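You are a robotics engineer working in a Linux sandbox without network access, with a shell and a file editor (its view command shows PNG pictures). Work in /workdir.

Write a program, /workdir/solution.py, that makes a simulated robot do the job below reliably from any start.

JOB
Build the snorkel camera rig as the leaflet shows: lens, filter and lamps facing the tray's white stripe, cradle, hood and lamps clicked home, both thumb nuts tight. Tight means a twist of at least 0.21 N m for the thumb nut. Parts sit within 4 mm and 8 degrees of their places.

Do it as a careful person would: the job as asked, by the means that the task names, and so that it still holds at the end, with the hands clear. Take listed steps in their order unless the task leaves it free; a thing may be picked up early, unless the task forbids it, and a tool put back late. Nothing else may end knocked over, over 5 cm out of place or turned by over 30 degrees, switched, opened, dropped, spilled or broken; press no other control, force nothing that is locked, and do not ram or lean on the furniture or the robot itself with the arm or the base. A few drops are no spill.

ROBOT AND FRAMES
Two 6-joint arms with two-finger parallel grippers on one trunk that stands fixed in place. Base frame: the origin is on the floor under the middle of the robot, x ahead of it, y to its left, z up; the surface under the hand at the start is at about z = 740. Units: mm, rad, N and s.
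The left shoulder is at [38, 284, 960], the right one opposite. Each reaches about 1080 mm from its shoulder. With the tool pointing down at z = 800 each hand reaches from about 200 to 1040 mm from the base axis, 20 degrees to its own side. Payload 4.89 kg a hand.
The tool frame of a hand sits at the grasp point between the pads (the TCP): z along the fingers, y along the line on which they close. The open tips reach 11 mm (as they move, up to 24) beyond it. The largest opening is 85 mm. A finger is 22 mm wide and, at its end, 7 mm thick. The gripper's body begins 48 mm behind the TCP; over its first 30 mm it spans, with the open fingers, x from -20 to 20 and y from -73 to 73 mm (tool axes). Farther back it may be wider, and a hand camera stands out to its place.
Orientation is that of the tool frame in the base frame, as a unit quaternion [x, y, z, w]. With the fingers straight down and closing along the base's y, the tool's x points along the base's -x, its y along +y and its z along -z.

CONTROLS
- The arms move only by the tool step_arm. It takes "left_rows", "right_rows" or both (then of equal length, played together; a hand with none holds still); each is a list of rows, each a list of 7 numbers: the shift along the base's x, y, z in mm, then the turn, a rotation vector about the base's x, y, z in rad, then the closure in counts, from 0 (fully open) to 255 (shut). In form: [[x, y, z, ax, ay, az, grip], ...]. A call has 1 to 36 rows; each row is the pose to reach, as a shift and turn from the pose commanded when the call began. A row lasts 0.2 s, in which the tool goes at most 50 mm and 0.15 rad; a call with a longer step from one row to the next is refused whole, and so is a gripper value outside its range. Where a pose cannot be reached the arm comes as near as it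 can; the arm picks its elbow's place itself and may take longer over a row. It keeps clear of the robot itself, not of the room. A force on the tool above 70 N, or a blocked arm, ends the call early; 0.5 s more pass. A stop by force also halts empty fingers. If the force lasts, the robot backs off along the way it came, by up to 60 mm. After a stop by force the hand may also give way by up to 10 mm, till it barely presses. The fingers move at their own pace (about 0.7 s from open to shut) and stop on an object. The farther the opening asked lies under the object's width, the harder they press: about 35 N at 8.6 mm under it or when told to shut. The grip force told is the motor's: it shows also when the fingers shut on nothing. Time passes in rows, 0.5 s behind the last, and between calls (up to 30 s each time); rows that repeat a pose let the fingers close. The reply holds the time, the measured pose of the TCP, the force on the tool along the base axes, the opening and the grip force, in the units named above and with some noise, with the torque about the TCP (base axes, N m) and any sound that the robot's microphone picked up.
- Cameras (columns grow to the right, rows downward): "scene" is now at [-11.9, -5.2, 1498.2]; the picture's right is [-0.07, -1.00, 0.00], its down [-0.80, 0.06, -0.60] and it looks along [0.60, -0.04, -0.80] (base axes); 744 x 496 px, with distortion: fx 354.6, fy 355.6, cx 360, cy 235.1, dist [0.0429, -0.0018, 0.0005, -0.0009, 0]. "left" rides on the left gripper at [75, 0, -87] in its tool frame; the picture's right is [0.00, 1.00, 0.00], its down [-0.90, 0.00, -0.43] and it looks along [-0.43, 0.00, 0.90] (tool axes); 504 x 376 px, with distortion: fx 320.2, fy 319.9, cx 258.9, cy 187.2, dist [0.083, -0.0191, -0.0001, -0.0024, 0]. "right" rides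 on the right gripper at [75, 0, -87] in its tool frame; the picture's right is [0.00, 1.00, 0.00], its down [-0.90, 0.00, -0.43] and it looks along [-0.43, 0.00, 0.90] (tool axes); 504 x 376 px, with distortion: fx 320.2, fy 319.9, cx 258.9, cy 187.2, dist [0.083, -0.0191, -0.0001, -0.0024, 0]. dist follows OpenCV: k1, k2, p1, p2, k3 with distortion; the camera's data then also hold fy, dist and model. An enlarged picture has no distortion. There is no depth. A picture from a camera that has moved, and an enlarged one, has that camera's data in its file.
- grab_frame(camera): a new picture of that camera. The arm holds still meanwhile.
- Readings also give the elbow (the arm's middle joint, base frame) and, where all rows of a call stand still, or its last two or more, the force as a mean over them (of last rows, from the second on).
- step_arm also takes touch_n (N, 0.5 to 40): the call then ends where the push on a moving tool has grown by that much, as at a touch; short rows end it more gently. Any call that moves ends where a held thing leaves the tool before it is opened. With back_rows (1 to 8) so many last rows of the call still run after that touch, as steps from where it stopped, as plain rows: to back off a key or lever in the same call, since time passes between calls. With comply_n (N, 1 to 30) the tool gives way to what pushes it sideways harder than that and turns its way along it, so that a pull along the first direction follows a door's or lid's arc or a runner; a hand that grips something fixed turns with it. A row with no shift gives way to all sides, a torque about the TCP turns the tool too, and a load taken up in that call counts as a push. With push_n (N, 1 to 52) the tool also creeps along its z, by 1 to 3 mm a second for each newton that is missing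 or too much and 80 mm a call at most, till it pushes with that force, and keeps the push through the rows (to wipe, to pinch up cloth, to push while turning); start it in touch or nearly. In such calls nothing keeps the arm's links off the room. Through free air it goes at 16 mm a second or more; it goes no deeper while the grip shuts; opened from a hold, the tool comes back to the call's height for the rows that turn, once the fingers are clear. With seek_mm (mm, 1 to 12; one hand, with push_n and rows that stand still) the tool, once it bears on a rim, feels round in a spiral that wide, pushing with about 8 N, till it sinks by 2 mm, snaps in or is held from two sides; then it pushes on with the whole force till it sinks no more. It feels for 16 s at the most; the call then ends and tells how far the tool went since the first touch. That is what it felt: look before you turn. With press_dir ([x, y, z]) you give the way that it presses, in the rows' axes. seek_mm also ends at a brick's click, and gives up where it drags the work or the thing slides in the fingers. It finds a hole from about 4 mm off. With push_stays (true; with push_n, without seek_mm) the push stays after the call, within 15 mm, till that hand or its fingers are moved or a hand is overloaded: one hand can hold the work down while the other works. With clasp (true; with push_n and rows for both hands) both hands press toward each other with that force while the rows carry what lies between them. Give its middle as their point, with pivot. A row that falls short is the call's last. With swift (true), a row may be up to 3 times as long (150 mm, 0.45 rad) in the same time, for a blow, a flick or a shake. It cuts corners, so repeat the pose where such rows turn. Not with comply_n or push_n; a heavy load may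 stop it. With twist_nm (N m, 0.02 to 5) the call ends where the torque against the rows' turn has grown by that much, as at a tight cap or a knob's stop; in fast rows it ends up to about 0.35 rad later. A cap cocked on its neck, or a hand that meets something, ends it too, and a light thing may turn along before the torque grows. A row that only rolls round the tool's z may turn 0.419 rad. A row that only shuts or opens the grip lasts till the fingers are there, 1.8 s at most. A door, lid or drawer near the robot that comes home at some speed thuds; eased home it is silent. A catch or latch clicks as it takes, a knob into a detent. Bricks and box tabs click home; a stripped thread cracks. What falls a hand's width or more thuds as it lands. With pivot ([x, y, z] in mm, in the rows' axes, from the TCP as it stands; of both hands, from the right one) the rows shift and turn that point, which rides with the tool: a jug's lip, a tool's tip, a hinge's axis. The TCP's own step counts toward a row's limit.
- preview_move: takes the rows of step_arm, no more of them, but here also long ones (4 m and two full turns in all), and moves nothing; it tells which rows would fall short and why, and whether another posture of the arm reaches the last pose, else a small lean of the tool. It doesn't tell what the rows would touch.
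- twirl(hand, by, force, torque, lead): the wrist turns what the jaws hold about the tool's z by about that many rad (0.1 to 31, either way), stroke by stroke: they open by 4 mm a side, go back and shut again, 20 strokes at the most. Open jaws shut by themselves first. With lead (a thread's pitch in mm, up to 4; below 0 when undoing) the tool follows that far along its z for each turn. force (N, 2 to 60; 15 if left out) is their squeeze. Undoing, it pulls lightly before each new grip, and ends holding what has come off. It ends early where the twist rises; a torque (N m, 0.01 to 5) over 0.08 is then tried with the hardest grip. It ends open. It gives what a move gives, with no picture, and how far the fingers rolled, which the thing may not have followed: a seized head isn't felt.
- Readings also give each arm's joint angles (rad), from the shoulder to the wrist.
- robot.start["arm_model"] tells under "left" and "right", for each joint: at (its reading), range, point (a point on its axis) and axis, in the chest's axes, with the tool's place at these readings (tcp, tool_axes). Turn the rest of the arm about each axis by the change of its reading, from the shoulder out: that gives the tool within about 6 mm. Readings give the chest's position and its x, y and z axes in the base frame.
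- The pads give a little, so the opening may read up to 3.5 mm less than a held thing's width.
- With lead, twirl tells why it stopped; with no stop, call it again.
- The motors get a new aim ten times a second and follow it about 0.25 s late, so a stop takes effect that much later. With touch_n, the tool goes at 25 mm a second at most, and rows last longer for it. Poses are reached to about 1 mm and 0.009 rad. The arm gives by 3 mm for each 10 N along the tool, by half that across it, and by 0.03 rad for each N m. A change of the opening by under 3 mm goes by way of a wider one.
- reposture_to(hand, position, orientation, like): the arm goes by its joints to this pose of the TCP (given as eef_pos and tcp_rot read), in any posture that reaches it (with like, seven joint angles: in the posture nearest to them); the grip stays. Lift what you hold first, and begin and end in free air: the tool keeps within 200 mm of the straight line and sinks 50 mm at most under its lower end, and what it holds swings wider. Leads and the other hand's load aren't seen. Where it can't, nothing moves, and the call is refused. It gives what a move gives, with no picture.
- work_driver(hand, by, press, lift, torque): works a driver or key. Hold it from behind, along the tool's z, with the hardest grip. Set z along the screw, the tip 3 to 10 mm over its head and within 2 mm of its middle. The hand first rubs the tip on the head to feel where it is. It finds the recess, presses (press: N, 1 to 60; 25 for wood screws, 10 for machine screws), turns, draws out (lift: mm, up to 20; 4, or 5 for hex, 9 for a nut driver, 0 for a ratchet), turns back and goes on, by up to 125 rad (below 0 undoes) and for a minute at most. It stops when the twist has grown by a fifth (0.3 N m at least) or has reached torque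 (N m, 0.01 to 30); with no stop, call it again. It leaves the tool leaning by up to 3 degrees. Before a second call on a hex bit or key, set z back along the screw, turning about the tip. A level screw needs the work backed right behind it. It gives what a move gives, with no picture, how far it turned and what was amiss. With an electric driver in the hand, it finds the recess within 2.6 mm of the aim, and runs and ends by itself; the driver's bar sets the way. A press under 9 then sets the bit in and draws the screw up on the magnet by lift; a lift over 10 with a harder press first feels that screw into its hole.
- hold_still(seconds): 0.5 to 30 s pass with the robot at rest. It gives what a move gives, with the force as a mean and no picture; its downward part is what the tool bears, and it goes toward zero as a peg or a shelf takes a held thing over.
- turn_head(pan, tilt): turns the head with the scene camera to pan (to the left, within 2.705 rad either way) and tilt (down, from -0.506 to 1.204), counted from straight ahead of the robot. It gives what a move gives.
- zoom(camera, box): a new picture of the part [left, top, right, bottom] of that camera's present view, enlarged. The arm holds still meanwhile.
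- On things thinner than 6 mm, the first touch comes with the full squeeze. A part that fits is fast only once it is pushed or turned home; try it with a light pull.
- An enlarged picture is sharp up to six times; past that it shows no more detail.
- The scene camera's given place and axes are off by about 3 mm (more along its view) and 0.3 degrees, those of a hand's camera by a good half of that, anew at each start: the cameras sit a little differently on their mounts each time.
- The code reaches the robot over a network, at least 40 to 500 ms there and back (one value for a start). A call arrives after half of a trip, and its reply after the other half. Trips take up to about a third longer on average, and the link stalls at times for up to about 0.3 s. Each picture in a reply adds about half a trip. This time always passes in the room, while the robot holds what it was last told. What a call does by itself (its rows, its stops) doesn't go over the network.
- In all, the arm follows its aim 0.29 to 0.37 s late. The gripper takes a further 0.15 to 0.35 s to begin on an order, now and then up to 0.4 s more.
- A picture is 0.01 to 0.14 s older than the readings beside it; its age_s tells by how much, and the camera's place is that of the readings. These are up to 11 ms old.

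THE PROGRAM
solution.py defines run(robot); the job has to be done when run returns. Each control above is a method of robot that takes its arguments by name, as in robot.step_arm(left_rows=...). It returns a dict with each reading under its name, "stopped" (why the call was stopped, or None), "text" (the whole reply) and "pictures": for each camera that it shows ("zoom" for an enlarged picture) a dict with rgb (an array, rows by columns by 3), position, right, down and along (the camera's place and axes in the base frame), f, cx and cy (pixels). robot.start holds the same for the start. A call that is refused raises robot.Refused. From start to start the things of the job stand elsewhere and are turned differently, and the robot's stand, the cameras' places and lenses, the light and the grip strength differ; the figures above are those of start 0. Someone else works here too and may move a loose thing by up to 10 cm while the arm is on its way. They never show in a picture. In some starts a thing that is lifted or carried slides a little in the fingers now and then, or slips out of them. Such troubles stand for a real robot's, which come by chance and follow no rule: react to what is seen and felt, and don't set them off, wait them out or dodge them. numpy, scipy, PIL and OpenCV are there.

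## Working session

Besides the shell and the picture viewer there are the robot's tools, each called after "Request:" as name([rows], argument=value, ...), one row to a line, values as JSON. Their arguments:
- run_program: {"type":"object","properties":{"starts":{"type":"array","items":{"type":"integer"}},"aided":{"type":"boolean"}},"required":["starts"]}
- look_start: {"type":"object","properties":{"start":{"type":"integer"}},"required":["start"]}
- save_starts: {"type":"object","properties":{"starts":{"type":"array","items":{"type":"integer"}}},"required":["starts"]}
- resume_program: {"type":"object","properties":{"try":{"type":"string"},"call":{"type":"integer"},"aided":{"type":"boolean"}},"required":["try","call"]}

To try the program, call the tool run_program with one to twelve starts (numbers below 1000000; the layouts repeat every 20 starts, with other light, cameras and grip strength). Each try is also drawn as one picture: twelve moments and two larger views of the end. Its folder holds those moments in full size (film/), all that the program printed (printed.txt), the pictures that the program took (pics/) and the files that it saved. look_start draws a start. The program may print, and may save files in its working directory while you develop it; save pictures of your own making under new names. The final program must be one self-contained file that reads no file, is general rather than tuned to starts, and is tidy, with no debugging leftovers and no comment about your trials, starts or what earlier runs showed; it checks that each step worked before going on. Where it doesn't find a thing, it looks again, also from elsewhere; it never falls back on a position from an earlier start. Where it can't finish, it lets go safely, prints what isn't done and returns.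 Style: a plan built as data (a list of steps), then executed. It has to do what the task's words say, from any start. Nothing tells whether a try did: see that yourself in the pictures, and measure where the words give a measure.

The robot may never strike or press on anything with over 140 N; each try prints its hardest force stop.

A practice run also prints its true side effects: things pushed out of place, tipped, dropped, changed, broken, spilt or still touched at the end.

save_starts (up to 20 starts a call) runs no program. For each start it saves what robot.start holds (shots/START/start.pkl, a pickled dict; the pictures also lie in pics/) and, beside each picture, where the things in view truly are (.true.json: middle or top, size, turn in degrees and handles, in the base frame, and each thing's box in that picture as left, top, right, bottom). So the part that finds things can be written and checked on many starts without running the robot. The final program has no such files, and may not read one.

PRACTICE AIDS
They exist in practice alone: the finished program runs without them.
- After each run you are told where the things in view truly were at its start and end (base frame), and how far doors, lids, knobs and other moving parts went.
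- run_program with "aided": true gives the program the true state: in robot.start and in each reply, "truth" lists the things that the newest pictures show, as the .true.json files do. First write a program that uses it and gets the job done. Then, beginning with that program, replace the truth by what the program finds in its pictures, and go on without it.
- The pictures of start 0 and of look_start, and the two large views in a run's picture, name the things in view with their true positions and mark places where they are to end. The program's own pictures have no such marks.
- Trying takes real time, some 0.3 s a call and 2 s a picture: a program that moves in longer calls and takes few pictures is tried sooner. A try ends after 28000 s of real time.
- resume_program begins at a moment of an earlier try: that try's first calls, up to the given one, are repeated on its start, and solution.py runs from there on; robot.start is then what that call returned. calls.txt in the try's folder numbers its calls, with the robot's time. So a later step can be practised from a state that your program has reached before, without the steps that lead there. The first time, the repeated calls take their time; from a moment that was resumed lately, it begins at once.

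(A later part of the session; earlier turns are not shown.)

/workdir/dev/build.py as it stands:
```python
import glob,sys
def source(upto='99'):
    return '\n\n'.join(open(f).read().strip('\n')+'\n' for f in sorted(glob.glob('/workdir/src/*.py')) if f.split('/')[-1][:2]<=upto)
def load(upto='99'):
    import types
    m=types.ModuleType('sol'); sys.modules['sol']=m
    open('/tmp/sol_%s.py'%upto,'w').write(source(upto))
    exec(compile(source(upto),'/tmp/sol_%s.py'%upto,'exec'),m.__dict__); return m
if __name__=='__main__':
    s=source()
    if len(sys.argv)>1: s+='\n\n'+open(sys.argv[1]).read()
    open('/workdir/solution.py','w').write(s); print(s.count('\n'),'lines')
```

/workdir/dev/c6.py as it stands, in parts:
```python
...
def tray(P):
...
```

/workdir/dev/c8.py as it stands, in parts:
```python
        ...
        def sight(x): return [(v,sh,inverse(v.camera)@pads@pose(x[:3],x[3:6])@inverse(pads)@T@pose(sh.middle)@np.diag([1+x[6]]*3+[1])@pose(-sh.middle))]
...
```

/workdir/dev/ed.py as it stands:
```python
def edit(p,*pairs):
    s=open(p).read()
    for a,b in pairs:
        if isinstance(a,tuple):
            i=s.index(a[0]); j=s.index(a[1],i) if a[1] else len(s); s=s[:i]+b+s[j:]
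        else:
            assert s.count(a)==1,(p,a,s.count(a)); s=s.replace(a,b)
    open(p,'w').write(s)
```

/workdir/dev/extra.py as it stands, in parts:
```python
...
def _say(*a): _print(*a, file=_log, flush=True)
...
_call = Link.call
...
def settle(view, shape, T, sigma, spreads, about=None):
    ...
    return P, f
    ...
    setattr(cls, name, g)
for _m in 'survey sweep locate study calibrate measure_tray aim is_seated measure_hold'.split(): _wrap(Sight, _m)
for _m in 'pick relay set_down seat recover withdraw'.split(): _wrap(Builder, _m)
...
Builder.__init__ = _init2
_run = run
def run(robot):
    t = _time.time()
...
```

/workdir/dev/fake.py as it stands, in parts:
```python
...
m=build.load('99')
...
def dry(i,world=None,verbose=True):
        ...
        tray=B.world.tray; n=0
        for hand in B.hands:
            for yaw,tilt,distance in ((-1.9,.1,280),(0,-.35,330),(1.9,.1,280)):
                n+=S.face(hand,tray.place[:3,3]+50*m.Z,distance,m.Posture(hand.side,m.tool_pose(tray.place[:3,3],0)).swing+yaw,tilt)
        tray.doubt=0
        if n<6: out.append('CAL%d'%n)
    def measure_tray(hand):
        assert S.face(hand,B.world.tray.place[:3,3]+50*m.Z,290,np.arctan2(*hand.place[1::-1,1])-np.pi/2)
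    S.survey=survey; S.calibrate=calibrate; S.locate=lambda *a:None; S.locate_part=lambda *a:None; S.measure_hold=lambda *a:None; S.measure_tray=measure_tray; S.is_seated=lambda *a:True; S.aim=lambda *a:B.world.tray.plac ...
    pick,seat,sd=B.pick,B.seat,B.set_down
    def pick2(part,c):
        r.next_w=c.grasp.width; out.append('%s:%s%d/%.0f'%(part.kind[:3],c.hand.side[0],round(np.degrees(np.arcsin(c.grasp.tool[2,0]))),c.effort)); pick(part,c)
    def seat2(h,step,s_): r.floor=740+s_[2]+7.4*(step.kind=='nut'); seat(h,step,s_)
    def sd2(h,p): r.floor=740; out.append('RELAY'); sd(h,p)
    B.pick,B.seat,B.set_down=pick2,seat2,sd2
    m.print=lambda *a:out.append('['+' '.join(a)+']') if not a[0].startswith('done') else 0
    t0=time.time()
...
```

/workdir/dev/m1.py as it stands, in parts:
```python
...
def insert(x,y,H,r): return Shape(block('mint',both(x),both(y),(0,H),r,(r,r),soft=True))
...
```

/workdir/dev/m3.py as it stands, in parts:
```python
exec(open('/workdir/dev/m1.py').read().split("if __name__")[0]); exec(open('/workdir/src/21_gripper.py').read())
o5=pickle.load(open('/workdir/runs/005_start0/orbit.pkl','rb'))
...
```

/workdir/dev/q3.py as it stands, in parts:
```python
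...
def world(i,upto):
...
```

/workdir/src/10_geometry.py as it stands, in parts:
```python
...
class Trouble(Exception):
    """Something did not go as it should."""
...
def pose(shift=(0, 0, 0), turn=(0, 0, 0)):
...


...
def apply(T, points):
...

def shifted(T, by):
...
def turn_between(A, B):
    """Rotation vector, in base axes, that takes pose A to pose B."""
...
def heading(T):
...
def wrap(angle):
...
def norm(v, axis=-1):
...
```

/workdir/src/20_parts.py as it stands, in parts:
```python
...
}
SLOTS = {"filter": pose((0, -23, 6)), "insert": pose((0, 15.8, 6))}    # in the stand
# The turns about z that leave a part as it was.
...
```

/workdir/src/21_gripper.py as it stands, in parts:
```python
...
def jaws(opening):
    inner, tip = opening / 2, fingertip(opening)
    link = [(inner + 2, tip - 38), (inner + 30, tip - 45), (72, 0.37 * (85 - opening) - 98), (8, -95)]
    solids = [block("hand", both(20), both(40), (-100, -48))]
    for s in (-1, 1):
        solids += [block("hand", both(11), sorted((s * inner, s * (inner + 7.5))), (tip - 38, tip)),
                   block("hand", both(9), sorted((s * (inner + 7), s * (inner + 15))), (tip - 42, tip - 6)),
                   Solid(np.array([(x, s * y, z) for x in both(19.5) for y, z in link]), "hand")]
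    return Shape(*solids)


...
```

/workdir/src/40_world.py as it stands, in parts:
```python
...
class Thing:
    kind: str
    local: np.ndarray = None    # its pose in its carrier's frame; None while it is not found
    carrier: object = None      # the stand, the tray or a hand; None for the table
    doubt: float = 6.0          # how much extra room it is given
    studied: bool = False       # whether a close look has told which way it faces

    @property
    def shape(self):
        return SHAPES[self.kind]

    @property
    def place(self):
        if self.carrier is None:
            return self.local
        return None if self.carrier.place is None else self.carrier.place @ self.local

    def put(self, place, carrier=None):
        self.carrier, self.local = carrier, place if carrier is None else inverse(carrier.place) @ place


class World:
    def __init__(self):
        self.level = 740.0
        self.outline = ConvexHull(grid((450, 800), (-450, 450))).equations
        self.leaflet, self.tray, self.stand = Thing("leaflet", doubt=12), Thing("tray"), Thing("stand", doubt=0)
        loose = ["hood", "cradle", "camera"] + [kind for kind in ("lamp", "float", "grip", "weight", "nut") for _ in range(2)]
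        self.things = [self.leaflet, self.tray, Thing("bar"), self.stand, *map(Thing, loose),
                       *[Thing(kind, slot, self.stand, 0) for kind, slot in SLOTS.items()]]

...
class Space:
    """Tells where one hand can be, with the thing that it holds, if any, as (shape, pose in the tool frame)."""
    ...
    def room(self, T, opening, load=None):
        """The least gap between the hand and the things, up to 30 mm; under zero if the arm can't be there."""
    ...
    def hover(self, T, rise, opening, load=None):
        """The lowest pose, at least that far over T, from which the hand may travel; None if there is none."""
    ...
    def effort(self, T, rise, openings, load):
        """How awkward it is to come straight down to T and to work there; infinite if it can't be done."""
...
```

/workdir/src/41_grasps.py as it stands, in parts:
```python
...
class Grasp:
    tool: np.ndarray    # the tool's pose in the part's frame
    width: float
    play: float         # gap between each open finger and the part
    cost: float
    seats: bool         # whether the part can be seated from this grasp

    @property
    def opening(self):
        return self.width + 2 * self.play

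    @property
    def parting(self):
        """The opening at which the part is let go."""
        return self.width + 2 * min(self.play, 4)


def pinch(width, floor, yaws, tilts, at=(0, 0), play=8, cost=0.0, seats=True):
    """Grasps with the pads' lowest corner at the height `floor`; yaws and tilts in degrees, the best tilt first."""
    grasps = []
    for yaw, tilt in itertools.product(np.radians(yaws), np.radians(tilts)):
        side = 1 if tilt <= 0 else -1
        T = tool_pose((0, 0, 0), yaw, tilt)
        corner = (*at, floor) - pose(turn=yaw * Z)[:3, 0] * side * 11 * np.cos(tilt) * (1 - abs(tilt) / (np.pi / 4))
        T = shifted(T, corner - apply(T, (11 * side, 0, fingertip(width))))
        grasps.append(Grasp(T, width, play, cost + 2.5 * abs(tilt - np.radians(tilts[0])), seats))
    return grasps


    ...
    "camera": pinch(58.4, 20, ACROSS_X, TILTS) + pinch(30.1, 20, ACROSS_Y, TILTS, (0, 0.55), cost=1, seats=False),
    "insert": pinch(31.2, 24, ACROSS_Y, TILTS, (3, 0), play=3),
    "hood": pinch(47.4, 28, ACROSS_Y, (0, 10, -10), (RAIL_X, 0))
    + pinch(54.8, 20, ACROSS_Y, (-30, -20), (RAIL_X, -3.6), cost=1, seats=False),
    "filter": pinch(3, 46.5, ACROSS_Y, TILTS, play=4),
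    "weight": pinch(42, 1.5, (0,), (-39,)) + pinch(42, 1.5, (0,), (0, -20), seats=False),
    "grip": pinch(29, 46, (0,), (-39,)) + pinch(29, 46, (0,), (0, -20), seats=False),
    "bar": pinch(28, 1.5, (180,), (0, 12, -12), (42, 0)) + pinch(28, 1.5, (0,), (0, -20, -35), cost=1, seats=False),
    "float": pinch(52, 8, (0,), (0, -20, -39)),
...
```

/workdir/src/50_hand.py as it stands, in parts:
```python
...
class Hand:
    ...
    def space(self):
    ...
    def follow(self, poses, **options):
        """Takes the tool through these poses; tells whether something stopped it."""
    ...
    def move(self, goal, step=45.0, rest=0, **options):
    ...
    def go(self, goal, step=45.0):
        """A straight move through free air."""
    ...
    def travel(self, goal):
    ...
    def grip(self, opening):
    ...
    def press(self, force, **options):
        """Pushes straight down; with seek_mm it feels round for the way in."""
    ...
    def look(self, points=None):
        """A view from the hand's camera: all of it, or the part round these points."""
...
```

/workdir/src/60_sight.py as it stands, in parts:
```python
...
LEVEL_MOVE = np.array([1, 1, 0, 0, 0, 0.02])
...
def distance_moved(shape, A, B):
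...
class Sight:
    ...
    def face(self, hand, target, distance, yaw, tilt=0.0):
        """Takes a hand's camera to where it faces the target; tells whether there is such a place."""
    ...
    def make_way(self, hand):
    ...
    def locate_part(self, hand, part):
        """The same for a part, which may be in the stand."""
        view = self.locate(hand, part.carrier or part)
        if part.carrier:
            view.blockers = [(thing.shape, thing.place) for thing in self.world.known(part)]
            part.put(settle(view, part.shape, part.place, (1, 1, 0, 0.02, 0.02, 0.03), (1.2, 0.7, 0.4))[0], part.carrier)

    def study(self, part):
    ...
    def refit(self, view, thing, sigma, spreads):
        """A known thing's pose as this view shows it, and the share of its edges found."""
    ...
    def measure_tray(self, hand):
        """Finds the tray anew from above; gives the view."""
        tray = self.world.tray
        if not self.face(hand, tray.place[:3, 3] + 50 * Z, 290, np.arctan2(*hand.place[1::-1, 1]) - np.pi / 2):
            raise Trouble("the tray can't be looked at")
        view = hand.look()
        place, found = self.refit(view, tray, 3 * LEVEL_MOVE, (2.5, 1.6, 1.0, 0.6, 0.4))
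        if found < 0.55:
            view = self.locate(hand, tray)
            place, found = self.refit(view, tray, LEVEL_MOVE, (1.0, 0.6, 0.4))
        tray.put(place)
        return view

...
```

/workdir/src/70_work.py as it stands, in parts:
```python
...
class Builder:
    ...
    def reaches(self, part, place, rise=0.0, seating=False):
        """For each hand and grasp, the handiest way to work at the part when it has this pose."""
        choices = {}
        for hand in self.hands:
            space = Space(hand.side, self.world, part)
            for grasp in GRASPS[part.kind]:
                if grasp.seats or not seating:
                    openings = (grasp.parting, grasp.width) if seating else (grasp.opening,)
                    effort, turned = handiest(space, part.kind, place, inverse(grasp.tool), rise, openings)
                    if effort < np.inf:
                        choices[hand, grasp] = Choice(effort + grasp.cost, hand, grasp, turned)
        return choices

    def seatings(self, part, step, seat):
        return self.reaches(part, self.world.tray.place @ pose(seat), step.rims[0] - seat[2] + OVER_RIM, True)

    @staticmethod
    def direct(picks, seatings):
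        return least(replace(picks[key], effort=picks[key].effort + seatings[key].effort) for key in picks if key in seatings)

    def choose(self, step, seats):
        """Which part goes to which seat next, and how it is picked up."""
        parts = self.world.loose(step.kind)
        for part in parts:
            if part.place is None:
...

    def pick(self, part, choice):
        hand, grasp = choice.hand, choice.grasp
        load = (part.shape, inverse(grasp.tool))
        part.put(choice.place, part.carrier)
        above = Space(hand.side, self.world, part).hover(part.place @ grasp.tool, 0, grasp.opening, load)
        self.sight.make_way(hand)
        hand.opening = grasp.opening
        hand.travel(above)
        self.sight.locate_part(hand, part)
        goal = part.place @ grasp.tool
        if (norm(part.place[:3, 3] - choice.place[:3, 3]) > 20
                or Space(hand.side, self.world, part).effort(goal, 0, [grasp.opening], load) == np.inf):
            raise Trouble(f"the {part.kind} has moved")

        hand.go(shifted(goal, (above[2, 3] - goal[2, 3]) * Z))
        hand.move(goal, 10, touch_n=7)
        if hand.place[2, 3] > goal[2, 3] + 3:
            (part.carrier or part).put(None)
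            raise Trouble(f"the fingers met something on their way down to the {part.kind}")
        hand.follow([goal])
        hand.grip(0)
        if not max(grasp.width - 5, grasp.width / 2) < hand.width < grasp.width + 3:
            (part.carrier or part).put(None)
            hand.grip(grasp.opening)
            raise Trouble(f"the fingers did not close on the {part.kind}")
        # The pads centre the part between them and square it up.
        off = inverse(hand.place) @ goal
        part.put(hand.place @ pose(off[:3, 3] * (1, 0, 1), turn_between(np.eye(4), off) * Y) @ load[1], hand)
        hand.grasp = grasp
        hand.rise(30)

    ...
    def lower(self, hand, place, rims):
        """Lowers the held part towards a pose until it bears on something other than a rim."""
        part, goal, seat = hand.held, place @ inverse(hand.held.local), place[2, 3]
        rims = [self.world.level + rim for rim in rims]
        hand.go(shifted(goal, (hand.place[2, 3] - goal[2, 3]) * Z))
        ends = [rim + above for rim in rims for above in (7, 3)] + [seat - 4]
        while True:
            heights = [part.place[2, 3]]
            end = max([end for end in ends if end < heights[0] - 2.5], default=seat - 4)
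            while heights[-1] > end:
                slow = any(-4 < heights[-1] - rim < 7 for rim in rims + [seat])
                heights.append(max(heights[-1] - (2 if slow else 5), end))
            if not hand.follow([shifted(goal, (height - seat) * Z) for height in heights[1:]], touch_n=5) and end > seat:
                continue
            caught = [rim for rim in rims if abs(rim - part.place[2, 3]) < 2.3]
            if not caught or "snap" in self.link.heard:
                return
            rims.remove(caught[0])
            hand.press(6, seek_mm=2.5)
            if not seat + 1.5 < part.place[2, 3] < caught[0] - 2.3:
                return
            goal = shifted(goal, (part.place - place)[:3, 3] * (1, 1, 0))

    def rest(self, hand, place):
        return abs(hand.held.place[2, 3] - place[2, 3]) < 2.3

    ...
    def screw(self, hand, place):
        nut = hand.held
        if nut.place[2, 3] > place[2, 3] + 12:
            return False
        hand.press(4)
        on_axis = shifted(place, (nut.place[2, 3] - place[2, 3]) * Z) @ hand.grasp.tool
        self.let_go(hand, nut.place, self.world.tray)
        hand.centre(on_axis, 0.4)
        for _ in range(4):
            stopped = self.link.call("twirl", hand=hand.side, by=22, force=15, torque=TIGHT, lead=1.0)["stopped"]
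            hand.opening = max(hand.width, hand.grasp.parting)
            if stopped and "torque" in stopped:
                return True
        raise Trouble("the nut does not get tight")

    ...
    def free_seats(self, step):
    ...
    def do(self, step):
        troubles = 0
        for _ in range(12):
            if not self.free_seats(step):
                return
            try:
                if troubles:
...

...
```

View /workdir/pics/q4.png

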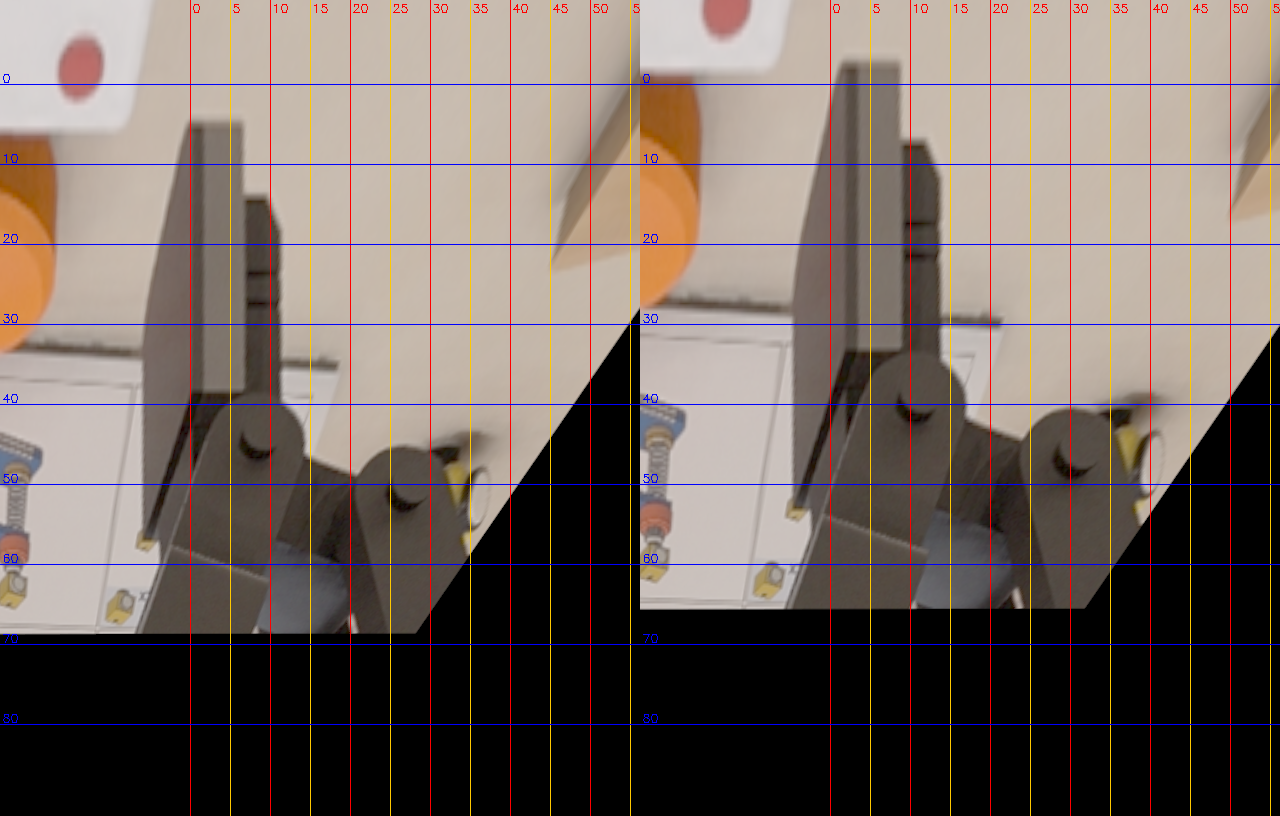

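```bash
cd /workdir; export OMP_NUM_THREADS=1 OPENBLAS_NUM_THREADS=1
python - <<'E'
import sys; sys.path.insert(0,'dev')
from ed import edit
edit('src/20_parts.py',('pose((0, -23, 6))','pose((0, -24.1, 6))'))
edit('src/21_gripper.py',('sorted((s * (inner + 7), s * (inner + 15))), (tip - 42, tip - 6))','sorted((s * (inner + 7), s * (inner + 14))), (tip - 42, tip - 7))'))
edit('src/40_world.py',('doubt: float = 6.0 ','doubt: float = 3.0 '),('Thing("leaflet", doubt=12)','Thing("leaflet", doubt=4)'))
edit('src/41_grasps.py',
 ('# gap between each open finger and the part','# least gap between each open finger and the part'),
 ('return self.width + 2 * min(self.play, 4)','return self.width + 8'),
 ('at=(0, 0), play=8,','at=(0, 0), play=3,'),
 ('(3, 0), play=3)','(3, 0))'),
 ('TILTS, play=4)','TILTS, play=7)'),
 ('''(42, 0)) + pinch(28, 1.5, (0,), (0, -20, -35), cost=1, seats=False),''','''(42, 0)) + pinch(28, 1.5, (180,), (0, 12, -12), (75, 0), cost=1)
    + pinch(28, 1.5, (0,), (0, -20, -35), cost=1, seats=False),'''))
edit('src/60_sight.py',
 ('''            part.put(settle(view, part.shape, part.place, (1, 1, 0, 0.02, 0.02, 0.03), (1.2, 0.7, 0.4))[0], part.carrier)
''','''            part.put(settle(view, part.shape, part.place, LEVEL_MOVE / 2, (1.2, 0.7, 0.4))[0], part.carrier)

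    def confirm(self, hand, thing):
        """Makes sure that a thing on the table has stayed where it was located."""
        place, found = self.refit(hand.look(), thing, LEVEL_MOVE, (1.2, 0.7, 0.4))
        stayed = found > 0.35 and distance_moved(thing.shape, place, thing.place) < 3
        thing.put(place if stayed else None)
        if not stayed:
            raise Trouble(f"the {thing.kind} has moved")
'''),
 (('''        if not self.face(hand, tray.place[:3, 3] + 50 * Z, 290''','''            raise Trouble("the tray can't'''),
 '''        now = np.arctan2(*hand.place[1::-1, 1]) - np.pi / 2
        if not self.face(hand, tray.place[:3, 3] + 70 * Z, 310, now + wrap(2 * (heading(tray.place) + np.pi / 2 - now)) / 2):
'''))
edit('src/70_work.py',
 (('        above = Space(hand.side, self.world, part).hover(part.place @ grasp.tool','        hand.follow([goal])\n'),
 '''        space = Space(hand.side, self.world, part)
        goal = part.place @ grasp.tool
        roomy = [opening for opening in grasp.opening + np.array([4, 10]) if opening <= 85 and space.room(goal, opening) > 3]
        hand.opening = max(roomy, default=grasp.opening)
        above = space.hover(goal, 0, grasp.opening, load)
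        self.sight.make_way(hand)
        hand.travel(above)
        self.sight.locate_part(hand, part)
        goal = part.place @ grasp.tool
        if (norm(part.place[:3, 3] - choice.place[:3, 3]) > 20
                or Space(hand.side, self.world, part).effort(goal, 0, [grasp.opening], load) == np.inf):
            raise Trouble(f"the {part.kind} has moved")

        depth = apply(part.place, part.shape.corners)[:, 2].max() - self.world.level - space.height(goal, hand.opening)
        hand.go(shifted(goal, (above[2, 3] - goal[2, 3]) * Z))
        self.approach(hand, part, shifted(goal, (depth + 8) * Z))
        self.sight.confirm(hand, part.carrier or part)
        goal = part.place @ grasp.tool
        self.approach(hand, part, goal)
'''),
 ('''    def pick(self, part, choice):''','''    def approach(self, hand, part, goal):
        hand.move(goal, 10, touch_n=7)
        if hand.place[2, 3] > goal[2, 3] + 3:
            (part.carrier or part).put(None)
            raise Trouble(f"the fingers met something on their way down to the {part.kind}")

    def pick(self, part, choice):'''),
 ('''            hand.grip(grasp.opening)
            raise''','''            hand.grip(max(hand.width, grasp.width) + 8)
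            raise'''),
 (('        while True:\n            heights','    def rest('),
 '''        rubbed = np.inf
        while True:
            heights = [part.place[2, 3]]
            end = max([end for end in ends if end < heights[0] - 2.5], default=seat - 4)
            while heights[-1] > end:
                slow = any(-4 < heights[-1] - rim < 7 for rim in rims + [seat])
                heights.append(max(heights[-1] - (2 if slow else 5), end))
            if not hand.follow([shifted(goal, (height - seat) * Z) for height in heights[1:]], touch_n=5) and end > seat:
                continue
            height = part.place[2, 3]
            caught = [rim for rim in rims if abs(rim - height) < 2.3]
            if "snap" in self.link.heard or height < seat + 1.5 or height > rubbed - 2:
                return
            if caught:
                rims.remove(caught[0])
                hand.press(6, seek_mm=2.5)
                if not seat + 1.5 < part.place[2, 3] < caught[0] - 2.3:
                    return
            else:
                rubbed = height
            goal = shifted(goal, (part.place - place)[:3, 3] * (1, 1, 0))

'''),
 ('for _ in range(4):\n            stopped','for _ in range(7):\n            stopped'))
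s=open('dev/extra.py').read()
s=s.replace("aim is_seated measure_hold'","aim is_seated measure_hold confirm'")
s=s.replace("_run = run\n",'''_screw = Builder.screw; _tested = []
def _screw2(self, hand, place):
    ok = _screw(self, hand, place)
    if ok and not _tested:
        _tested.append(1); keep = hand.opening; hand.grip(0); T0 = hand.place; t0 = np.array(self.link.readings[hand.side + '_ft_torque'])
        for k in range(22):
            r = _call(self.link, 'step_arm', **{hand.side + '_rows': [[0, 0, 0, 0, 0, -0.015, 255]] * 3})
            tz = r[hand.side + '_ft_torque'][2]
            _say('   TORQUE', round(turn_between(T0, hand.place)[2], 3), tz, r[hand.side + '_ft_force'], r[hand.side + '_gripper_width'], r.get('heard', ''))
            if abs(tz) > 0.42: break
        hand.grip(keep)
    return ok
Builder.screw = _screw2
_run = run
''')
open('dev/extra.py','w').write(s)
s=open('dev/fake.py').read()
s=s.replace("S.locate=lambda *a:None;","S.locate=lambda *a:None; S.confirm=lambda *a:None;")
s=s.replace("        assert S.face(hand,B.world.tray.place[:3,3]+50*m.Z,290,np.arctan2(*hand.place[1::-1,1])-np.pi/2)","        hand.look=lambda *a:None; S.refit=lambda v,t,*a:(t.place,1); m.Sight.measure_tray(S,hand)")
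open('dev/fake.py','w').write(s)
E
(python dev/fake.py "[4,16]" > /tmp/f1.txt 2>&1 &  python dev/fake.py "[8,1]" > /tmp/f2.txt 2>&1; wait); tail -n 12 /tmp/f1.txt /tmp/f2.txt
```

```text
==> /tmp/f1.txt <==
4 cra:l0/2 cam:l-30/5 ins:l0/3 hoo:l0/1 fil:l0/2 wei:r-39/2 wei:l-39/3 gri:l-39/1 gri:l-39/1 bar:r0/2 flo:l0/1 flo:r0/1 nut:l0/2 nut:r0/2 lam:l0/1 lam:r0/1 | sim 942 s, 310 calls, cpu 60 s
16 cra:l0/2 cam:l0/2 ins:l0/3 hoo:l0/1 fil:l0/2 wei:r-39/2 wei:l-39/2 gri:r-39/1 gri:r-39/1 bar:r0/5 flo:r0/1 flo:r0/1 nut:r0/2 nut:r0/2 lam:r0/1 lam:r0/1 | sim 939 s, 312 calls, cpu 63 s

==> /tmp/f2.txt <==
8 cra:l0/1 cam:l0/2 ins:l0/3 hoo:l0/2 fil:l0/2 wei:r-39/2 wei:l-39/2 gri:r-39/1 gri:r-39/1 bar:l0/2 flo:l0/1 flo:r0/1 nut:l0/4 nut:r0/4 lam:l0/1 lam:r0/2 | sim 976 s, 319 calls, cpu 62 s
1 cra:l0/2 cam:l0/2 ins:l0/3 hoo:l0/2 fil:l0/2 wei:l-39/2 wei:r-39/2 gri:r-39/1 gri:l-39/1 bar:l0/1 flo:r0/1 flo:l0/1 nut:r0/2 nut:l0/2 lam:r0/1 lam:l15/3 | sim 976 s, 319 calls, cpu 61 s
```

```bash
cd /workdir; python - <<'E'
import sys; sys.path.insert(0,'dev')
from ed import edit
edit('src/70_work.py',('''            if not self.free_seats(step):
                return
            try:''','''            if not self.free_seats(step) or troubles == 4:
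                break
            try:'''))
E
python dev/build.py dev/extra.py
```

```text
1716 lines
```

Request:
run_program(starts=[1,2,4,5,6,7,8,16], aided=true)

```text
start 1: the program ran to its end; ended at 1256 s after 437 calls; force stops 0; side effects: none; picture: runs/024_start1/film.png
truly, at the start (base frame, mm): camera tray middle [698.0, 128.0, 822.0], turned 80.0 degrees; snorkel camera middle [839.0, 426.0, 761.0], turned -147.0 degrees; anti-fog insert middle [739.0, 445.0, 766.0], turned -101.0 degrees; dive filter middle [701.0, 452.0, 775.0], turned -101.0 degrees; bridge bar middle [811.0, 53.0, 745.0], turned -94.0 degrees; trim weight middle [575.0, 120.0, 746.0], turned 105.0 degrees; hand grip middle [677.0, -182.0, 776.0], turned -162.0 degrees; foam float middle [478.0, 92.0, 754.0], turned -55.0 degrees; trim weight middle [739.0, -232.0, 746.0], turned -22.0 degrees; hand grip middle [877.0, -233.0, 776.0], turned -36.0 degrees; foam float middle [594.0, -407.0, 754.0], turned 49.0 degrees; housing cradle middle [462.0, 232.0, 752.0], turned -143.0 degrees; housing hood middle [599.0, 461.0, 771.0], turned 87.0 degrees; thumb nut middle [631.0, -237.0, 747.0], turned 177.0 degrees; dive lamp middle [794.0, -359.0, 761.0], turned 113.0 degrees; thumb nut middle [709.0, -99.0, 747.0], turned -121.0 degrees
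truly, at the end (base frame, mm): camera tray middle [698.0, 128.0, 822.0], turned 80.0 degrees; snorkel camera middle [696.0, 122.0, 785.0], turned 80.0 degrees; anti-fog insert middle [704.0, 160.0, 784.0], turned 80.0 degrees; dive filter middle [722.0, 117.0, 799.0], turned 81.0 degrees; bridge bar middle [698.0, 129.0, 843.0], turned -100.0 degrees; trim weight middle [719.0, 244.0, 760.0], turned 169.0 degrees; hand grip middle [718.0, 244.0, 802.0], turned -135.0 degrees; foam float middle [718.0, 244.0, 862.0], turned 55.0 degrees; trim weight middle [677.0, 12.0, 760.0], turned -61.0 degrees; hand grip middle [677.0, 12.0, 802.0], turned -1.0 degrees; foam float middle [677.0, 12.0, 862.0], turned 146.0 degrees; housing cradle middle [698.0, 128.0, 766.0], turned 80.0 degrees; housing hood middle [701.0, 127.0, 795.0], turned 80.0 degrees; thumb nut middle [677.0, 12.0, 883.0], turned 166.0 degrees; dive lamp middle [679.0, 11.0, 917.0], turned 81.0 degrees; thumb nut middle [718.0, 244.0, 883.0], turned -115.0 degrees

start 2: the program ran to its end; ended at 333 s after 145 calls; force stops 0; side effects: none; picture: runs/024_start2/film.png
truly, at the start (base frame, mm): camera tray middle [590.0, 135.0, 822.0], turned -99.0 degrees; snorkel camera middle [824.0, 306.0, 761.0], turned -80.0 degrees; anti-fog insert middle [787.0, 421.0, 766.0], turned -70.0 degrees; dive filter middle [751.0, 408.0, 775.0], turned -70.0 degrees; bridge bar middle [709.0, 147.0, 745.0], turned 82.0 degrees; trim weight middle [569.0, -153.0, 746.0], turned -103.0 degrees; hand grip middle [476.0, 60.0, 776.0], turned 12.0 degrees; foam float middle [633.0, -297.0, 754.0], turned 142.0 degrees; trim weight middle [506.0, -76.0, 746.0], turned -75.0 degrees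; hand grip middle [575.0, -59.0, 776.0], turned -76.0 degrees; foam float middle [734.0, -84.0, 754.0], turned 67.0 degrees; housing cradle middle [591.0, 415.0, 752.0], turned -130.0 degrees; housing hood middle [403.0, 363.0, 771.0], turned 32.0 degrees; thumb nut middle [528.0, -303.0, 747.0], turned 160.0 degrees; dive lamp middle [835.0, -260.0, 761.0], turned 74.0 degrees; thumb nut middle [391.0, -135.0, 747.0], turned 100.0 degrees
truly, at the end (base frame, mm): camera tray middle [590.0, 135.0, 822.0], turned -99.0 degrees; snorkel camera middle [591.0, 141.0, 785.0], turned -99.0 degrees; anti-fog insert middle [585.0, 102.0, 784.0], turned -99.0 degrees; dive filter middle [751.0, 408.0, 775.0], turned -70.0 degrees; bridge bar middle [709.0, 147.0, 745.0], turned 82.0 degrees; trim weight middle [569.0, -153.0, 746.0], turned -103.0 degrees; hand grip middle [476.0, 60.0, 776.0], turned 12.0 degrees; foam float middle [633.0, -297.0, 754.0], turned 142.0 degrees; trim weight middle [506.0, -76.0, 746.0], turned -75.0 degrees; hand grip middle [575.0, -59.0, 776.0], turned -76.0 degrees; foam float middle [734.0, -84.0, 754.0], turned 67.0 degrees; housing cradle middle [590.0, 135.0, 766.0], turned -99.0 degrees; housing hood middle [403.0, 363.0, 771.0], turned 32.0 degrees; thumb nut middle [528.0, -303.0, 747.0], turned 160.0 degrees; dive lamp middle [835.0, -260.0, 761.0], turned 74.0 degrees; thumb nut middle [391.0, -135.0, 747.0], turned 100.0 degrees
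hood: the hood is not where it was
hood: the hood is not where it was
hood: the hood is not where it was
hood: the hood is not where it was
stopped: giving up on the hood. Not done: hood, filter, weight, grip, bar, float, nut, lamp

start 4: the program ran to its end; ended at 270 s after 60 calls; force stops 0; side effects: none; picture: runs/024_start4/film.png
truly, at the start (base frame, mm): camera tray middle [719.0, 60.0, 822.0], turned -90.0 degrees; snorkel camera middle [977.0, 338.0, 761.0], turned -91.0 degrees; anti-fog insert middle [903.0, 365.0, 766.0], turned -84.0 degrees; dive filter middle [865.0, 362.0, 775.0], turned -84.0 degrees; bridge bar middle [828.0, -22.0, 745.0], turned -85.0 degrees; trim weight middle [703.0, -147.0, 746.0], turned 121.0 degrees; hand grip middle [894.0, 77.0, 776.0], turned 91.0 degrees; foam float middle [616.0, -24.0, 754.0], turned 74.0 degrees; trim weight middle [806.0, -327.0, 746.0], turned 72.0 degrees; hand grip middle [569.0, -129.0, 776.0], turned -64.0 degrees; foam float middle [676.0, -282.0, 754.0], turned 138.0 degrees; housing cradle middle [758.0, 316.0, 752.0], turned -103.0 degrees; housing hood middle [655.0, 460.0, 771.0], turned -156.0 degrees; thumb nut middle [878.0, -372.0, 747.0], turned 106.0 degrees; dive lamp middle [652.0, -365.0, 761.0], turned 175.0 degrees; thumb nut middle [596.0, -214.0, 747.0], turned -154.0 degrees
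truly, at the end (base frame, mm): camera tray middle [719.0, 60.0, 822.0], turned -90.0 degrees; snorkel camera middle [977.0, 338.0, 761.0], turned -91.0 degrees; anti-fog insert middle [903.0, 365.0, 766.0], turned -84.0 degrees; dive filter middle [865.0, 362.0, 775.0], turned -84.0 degrees; bridge bar middle [828.0, -22.0, 745.0], turned -85.0 degrees; trim weight middle [703.0, -147.0, 746.0], turned 121.0 degrees; hand grip middle [894.0, 77.0, 776.0], turned 91.0 degrees; foam float middle [616.0, -24.0, 754.0], turned 74.0 degrees; trim weight middle [806.0, -327.0, 746.0], turned 72.0 degrees; hand grip middle [569.0, -129.0, 776.0], turned -64.0 degrees; foam float middle [676.0, -282.0, 754.0], turned 138.0 degrees; housing cradle middle [719.0, 60.0, 766.0], turned -90.0 degrees; housing hood middle [655.0, 460.0, 771.0], turned -156.0 degrees; thumb nut middle [878.0, -372.0, 747.0], turned 106.0 degrees; dive lamp middle [652.0, -365.0, 761.0], turned 175.0 degrees; thumb nut middle [596.0, -214.0, 747.0], turned -154.0 degrees
camera: there is no way to bring the camera to its seat
camera: there is no way to bring the camera to its seat
camera: there is no way to bring the camera to its seat
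camera: there is no way to bring the camera to its seat
stopped: giving up on the camera. Not done: camera, insert, hood, filter, weight, grip, bar, float, nut, lamp

start 5: the program ran to its end; ended at 1267 s after 474 calls; force stops 0; side effects: none; picture: runs/024_start5/film.png
truly, at the start (base frame, mm): camera tray middle [589.0, -29.0, 822.0], turned 165.0 degrees; snorkel camera middle [836.0, 155.0, 761.0], turned 130.0 degrees; anti-fog insert middle [742.0, 268.0, 766.0], turned -120.0 degrees; dive filter middle [709.0, 287.0, 775.0], turned -120.0 degrees; bridge bar middle [800.0, -98.0, 745.0], turned 93.0 degrees; trim weight middle [705.0, -547.0, 746.0], turned 7.0 degrees; hand grip middle [772.0, -499.0, 776.0], turned -30.0 degrees; foam float middle [892.0, -270.0, 754.0], turned -169.0 degrees; trim weight middle [910.0, -402.0, 746.0], turned 129.0 degrees; hand grip middle [657.0, -158.0, 776.0], turned -7.0 degrees; foam float middle [790.0, -314.0, 754.0], turned 119.0 degrees; housing cradle middle [552.0, 142.0, 752.0], turned 134.0 degrees; housing hood middle [598.0, 389.0, 771.0], turned -42.0 degrees; thumb nut middle [727.0, -211.0, 747.0], turned 70.0 degrees; dive lamp middle [571.0, -236.0, 761.0], turned 120.0 degrees; thumb nut middle [660.0, -290.0, 747.0], turned 93.0 degrees
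truly, at the end (base frame, mm): camera tray middle [589.0, -29.0, 822.0], turned 165.0 degrees; snorkel camera middle [595.0, -31.0, 785.0], turned 165.0 degrees; anti-fog insert middle [557.0, -21.0, 784.0], turned 165.0 degrees; dive filter middle [601.0, -4.0, 799.0], turned 165.0 degrees; bridge bar middle [589.0, -30.0, 843.0], turned -15.0 degrees; trim weight middle [702.0, -60.0, 760.0], turned 91.0 degrees; hand grip middle [475.0, 2.0, 802.0], turned 63.0 degrees; foam float middle [702.0, -59.0, 862.0], turned 130.0 degrees; trim weight middle [474.0, 2.0, 760.0], turned 174.0 degrees; hand grip middle [702.0, -60.0, 802.0], turned -5.0 degrees; foam float middle [475.0, 2.0, 862.0], turned 101.0 degrees; housing cradle middle [589.0, -29.0, 766.0], turned 165.0 degrees; housing hood middle [590.0, -25.0, 795.0], turned 165.0 degrees; thumb nut middle [475.0, 2.0, 883.0], turned 59.0 degrees; dive lamp middle [703.0, -57.0, 918.0], turned 165.0 degrees; thumb nut middle [703.0, -60.0, 883.0], turned 81.0 degrees
cradle: the cradle has moved

start 6: the program ran to its end; ended at 1293 s after 464 calls; force stops 0; side effects: none; picture: runs/024_start6/film.png
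truly, at the start (base frame, mm): camera tray middle [669.0, 10.0, 822.0], turned -90.0 degrees; snorkel camera middle [477.0, 14.0, 761.0], turned -169.0 degrees; anti-fog insert middle [753.0, 374.0, 766.0], turned -91.0 degrees; dive filter middle [714.0, 375.0, 775.0], turned -91.0 degrees; bridge bar middle [842.0, 91.0, 745.0], turned -91.0 degrees; trim weight middle [575.0, -75.0, 746.0], turned -116.0 degrees; hand grip middle [773.0, -27.0, 776.0], turned -81.0 degrees; foam float middle [446.0, -69.0, 754.0], turned 68.0 degrees; trim weight middle [736.0, -385.0, 746.0], turned 38.0 degrees; hand grip middle [732.0, -176.0, 776.0], turned -164.0 degrees; foam float middle [903.0, -306.0, 754.0], turned 22.0 degrees; housing cradle middle [451.0, 217.0, 752.0], turned -30.0 degrees; housing hood middle [926.0, 298.0, 771.0], turned -142.0 degrees; thumb nut middle [734.0, -242.0, 747.0], turned 147.0 degrees; dive lamp middle [942.0, -424.0, 761.0], turned -6.0 degrees; thumb nut middle [615.0, -312.0, 747.0], turned 38.0 degrees
truly, at the end (base frame, mm): camera tray middle [668.0, 10.0, 822.0], turned -90.0 degrees; snorkel camera middle [668.0, 16.0, 785.0], turned -90.0 degrees; anti-fog insert middle [668.0, -22.0, 784.0], turned -90.0 degrees; dive filter middle [642.0, 16.0, 799.0], turned -90.0 degrees; bridge bar middle [669.0, 10.0, 843.0], turned -90.0 degrees; trim weight middle [668.0, 128.0, 760.0], turned -130.0 degrees; hand grip middle [669.0, 128.0, 802.0], turned -125.0 degrees; foam float middle [668.0, 128.0, 862.0], turned 23.0 degrees; trim weight middle [668.0, -108.0, 760.0], turned 37.0 degrees; hand grip middle [669.0, -108.0, 802.0], turned 168.0 degrees; foam float middle [668.0, -108.0, 862.0], turned 67.0 degrees; housing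 cradle middle [668.0, 10.0, 766.0], turned -90.0 degrees; housing hood middle [664.0, 10.0, 795.0], turned -90.0 degrees; thumb nut middle [668.0, -108.0, 883.0], turned 136.0 degrees; dive lamp middle [666.0, -108.0, 917.0], turned -90.0 degrees; thumb nut middle [668.0, 128.0, 883.0], turned 44.0 degrees

start 7: the program ran to its end; ended at 1373 s after 445 calls; force stops 0; side effects: none; picture: runs/024_start7/film.png
truly, at the start (base frame, mm): camera tray middle [548.0, -54.0, 822.0], turned 9.0 degrees; snorkel camera middle [407.0, 172.0, 761.0], turned -158.0 degrees; anti-fog insert middle [709.0, 316.0, 766.0], turned -83.0 degrees; dive filter middle [671.0, 311.0, 775.0], turned -83.0 degrees; bridge bar middle [806.0, 30.0, 745.0], turned -99.0 degrees; trim weight middle [436.0, -195.0, 746.0], turned -158.0 degrees; hand grip middle [513.0, -239.0, 776.0], turned -16.0 degrees; foam float middle [597.0, -200.0, 754.0], turned -169.0 degrees; trim weight middle [749.0, -256.0, 746.0], turned -62.0 degrees; hand grip middle [874.0, -306.0, 776.0], turned -61.0 degrees; foam float middle [697.0, -375.0, 754.0], turned -101.0 degrees; housing cradle middle [597.0, 82.0, 752.0], turned -62.0 degrees; housing hood middle [560.0, 298.0, 771.0], turned -15.0 degrees; thumb nut middle [660.0, -202.0, 747.0], turned 170.0 degrees; dive lamp middle [777.0, -457.0, 761.0], turned 80.0 degrees; thumb nut middle [685.0, -257.0, 747.0], turned 141.0 degrees
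truly, at the end (base frame, mm): camera tray middle [547.0, -53.0, 822.0], turned 9.0 degrees; snorkel camera middle [541.0, -54.0, 785.0], turned 9.0 degrees; anti-fog insert middle [579.0, -49.0, 784.0], turned 9.0 degrees; dive filter middle [545.0, -80.0, 799.0], turned 9.0 degrees; bridge bar middle [547.0, -54.0, 843.0], turned -171.0 degrees; trim weight middle [430.0, -72.0, 760.0], turned -137.0 degrees; hand grip middle [430.0, -72.0, 802.0], turned -67.0 degrees; foam float middle [430.0, -72.0, 862.0], turned -175.0 degrees; trim weight middle [664.0, -34.0, 760.0], turned 11.0 degrees; hand grip middle [664.0, -35.0, 802.0], turned -23.0 degrees; foam float middle [664.0, -34.0, 862.0], turned -75.0 degrees; housing cradle middle [547.0, -53.0, 766.0], turned 9.0 degrees; housing hood middle [548.0, -57.0, 795.0], turned 9.0 degrees; thumb nut middle [664.0, -34.0, 883.0], turned -145.0 degrees; dive lamp middle [431.0, -74.0, 917.0], turned 10.0 degrees; thumb nut middle [431.0, -72.0, 883.0], turned 86.0 degrees
weight: the weight has moved

start 8: the program ran to its end; ended at 943 s after 386 calls; force stops 0; side effects: none; picture: runs/024_start8/film.png
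truly, at the start (base frame, mm): camera tray middle [719.0, 60.0, 822.0], turned -90.0 degrees; snorkel camera middle [678.0, 288.0, 761.0], turned 102.0 degrees; anti-fog insert middle [718.0, 384.0, 766.0], turned -101.0 degrees; dive filter middle [681.0, 391.0, 775.0], turned -101.0 degrees; bridge bar middle [844.0, 124.0, 745.0], turned -90.0 degrees; trim weight middle [675.0, -140.0, 746.0], turned -103.0 degrees; hand grip middle [873.0, -332.0, 776.0], turned -179.0 degrees; foam float middle [816.0, -419.0, 754.0], turned 40.0 degrees; trim weight middle [616.0, -21.0, 746.0], turned -113.0 degrees; hand grip middle [762.0, -247.0, 776.0], turned 122.0 degrees; foam float middle [512.0, -18.0, 754.0], turned -174.0 degrees; housing cradle middle [552.0, 131.0, 752.0], turned -8.0 degrees; housing hood middle [740.0, 516.0, 771.0], turned 148.0 degrees; thumb nut middle [949.0, -218.0, 747.0], turned 43.0 degrees; dive lamp middle [834.0, -239.0, 761.0], turned 95.0 degrees; thumb nut middle [765.0, -154.0, 747.0], turned -32.0 degrees
truly, at the end (base frame, mm): camera tray middle [717.0, 54.0, 822.0], turned -89.0 degrees; snorkel camera middle [718.0, 62.0, 785.0], turned -89.0 degrees; anti-fog insert middle [719.0, 22.0, 784.0], turned -89.0 degrees; dive filter middle [690.0, 60.0, 799.0], turned -89.0 degrees; bridge bar middle [711.0, 24.0, 832.0], turned 131.0 degrees; trim weight middle [716.0, 173.0, 760.0], turned -72.0 degrees; hand grip middle [719.0, -63.0, 802.0], turned -165.0 degrees; foam float middle [816.0, -419.0, 754.0], turned 40.0 degrees; trim weight middle [720.0, -64.0, 760.0], turned -52.0 degrees; hand grip middle [715.0, 172.0, 802.0], turned 151.0 degrees; foam float middle [512.0, -18.0, 754.0], turned -174.0 degrees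; housing cradle middle [717.0, 54.0, 766.0], turned -89.0 degrees; housing hood middle [714.0, 54.0, 795.0], turned -89.0 degrees; thumb nut middle [949.0, -218.0, 747.0], turned 43.0 degrees; dive lamp middle [834.0, -239.0, 761.0], turned 95.0 degrees; thumb nut middle [765.0, -154.0, 747.0], turned -32.0 degrees
bar: the bar does not go onto its seat
bar: the tray is not where it was
bar: the bar is not where it was
bar: the bar is not where it was
stopped: giving up on the bar. Not done: bar, float, nut, lamp

start 16: the program ran to its end; ended at 1233 s after 445 calls; force stops 0; side effects: none; picture: runs/024_start16/film.png
truly, at the start (base frame, mm): camera tray middle [669.0, -90.0, 822.0], turned -90.0 degrees; snorkel camera middle [757.0, 154.0, 761.0], turned 169.0 degrees; anti-fog insert middle [782.0, 231.0, 766.0], turned -91.0 degrees; dive filter middle [744.0, 232.0, 775.0], turned -91.0 degrees; bridge bar middle [743.0, -79.0, 745.0], turned -91.0 degrees; trim weight middle [564.0, -67.0, 746.0], turned 142.0 degrees; hand grip middle [778.0, -378.0, 776.0], turned -58.0 degrees; foam float middle [437.0, -356.0, 754.0], turned 117.0 degrees; trim weight middle [818.0, -475.0, 746.0], turned 32.0 degrees; hand grip middle [704.0, -324.0, 776.0], turned 132.0 degrees; foam float middle [660.0, -436.0, 754.0], turned 73.0 degrees; housing cradle middle [616.0, 159.0, 752.0], turned -65.0 degrees; housing hood middle [506.0, 273.0, 771.0], turned 5.0 degrees; thumb nut middle [515.0, -376.0, 747.0], turned -61.0 degrees; dive lamp middle [717.0, -562.0, 761.0], turned 144.0 degrees; thumb nut middle [540.0, -269.0, 747.0], turned 47.0 degrees
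truly, at the end (base frame, mm): camera tray middle [669.0, -90.0, 822.0], turned -90.0 degrees; snorkel camera middle [669.0, -83.0, 785.0], turned -90.0 degrees; anti-fog insert middle [670.0, -122.0, 784.0], turned -90.0 degrees; dive filter middle [643.0, -84.0, 799.0], turned -90.0 degrees; bridge bar middle [670.0, -90.0, 843.0], turned -90.0 degrees; trim weight middle [670.0, 28.0, 760.0], turned 50.0 degrees; hand grip middle [669.0, 29.0, 802.0], turned -13.0 degrees; foam float middle [670.0, 28.0, 862.0], turned -138.0 degrees; trim weight middle [669.0, -207.0, 760.0], turned 17.0 degrees; hand grip middle [669.0, -208.0, 802.0], turned 137.0 degrees; foam float middle [669.0, -208.0, 862.0], turned 176.0 degrees; housing cradle middle [669.0, -90.0, 766.0], turned -90.0 degrees; housing hood middle [665.0, -90.0, 795.0], turned -90.0 degrees; thumb nut middle [669.0, 28.0, 883.0], turned -40.0 degrees; dive lamp middle [667.0, 28.0, 917.0], turned -90.0 degrees; thumb nut middle [669.0, -208.0, 883.0], turned 28.0 degrees
```

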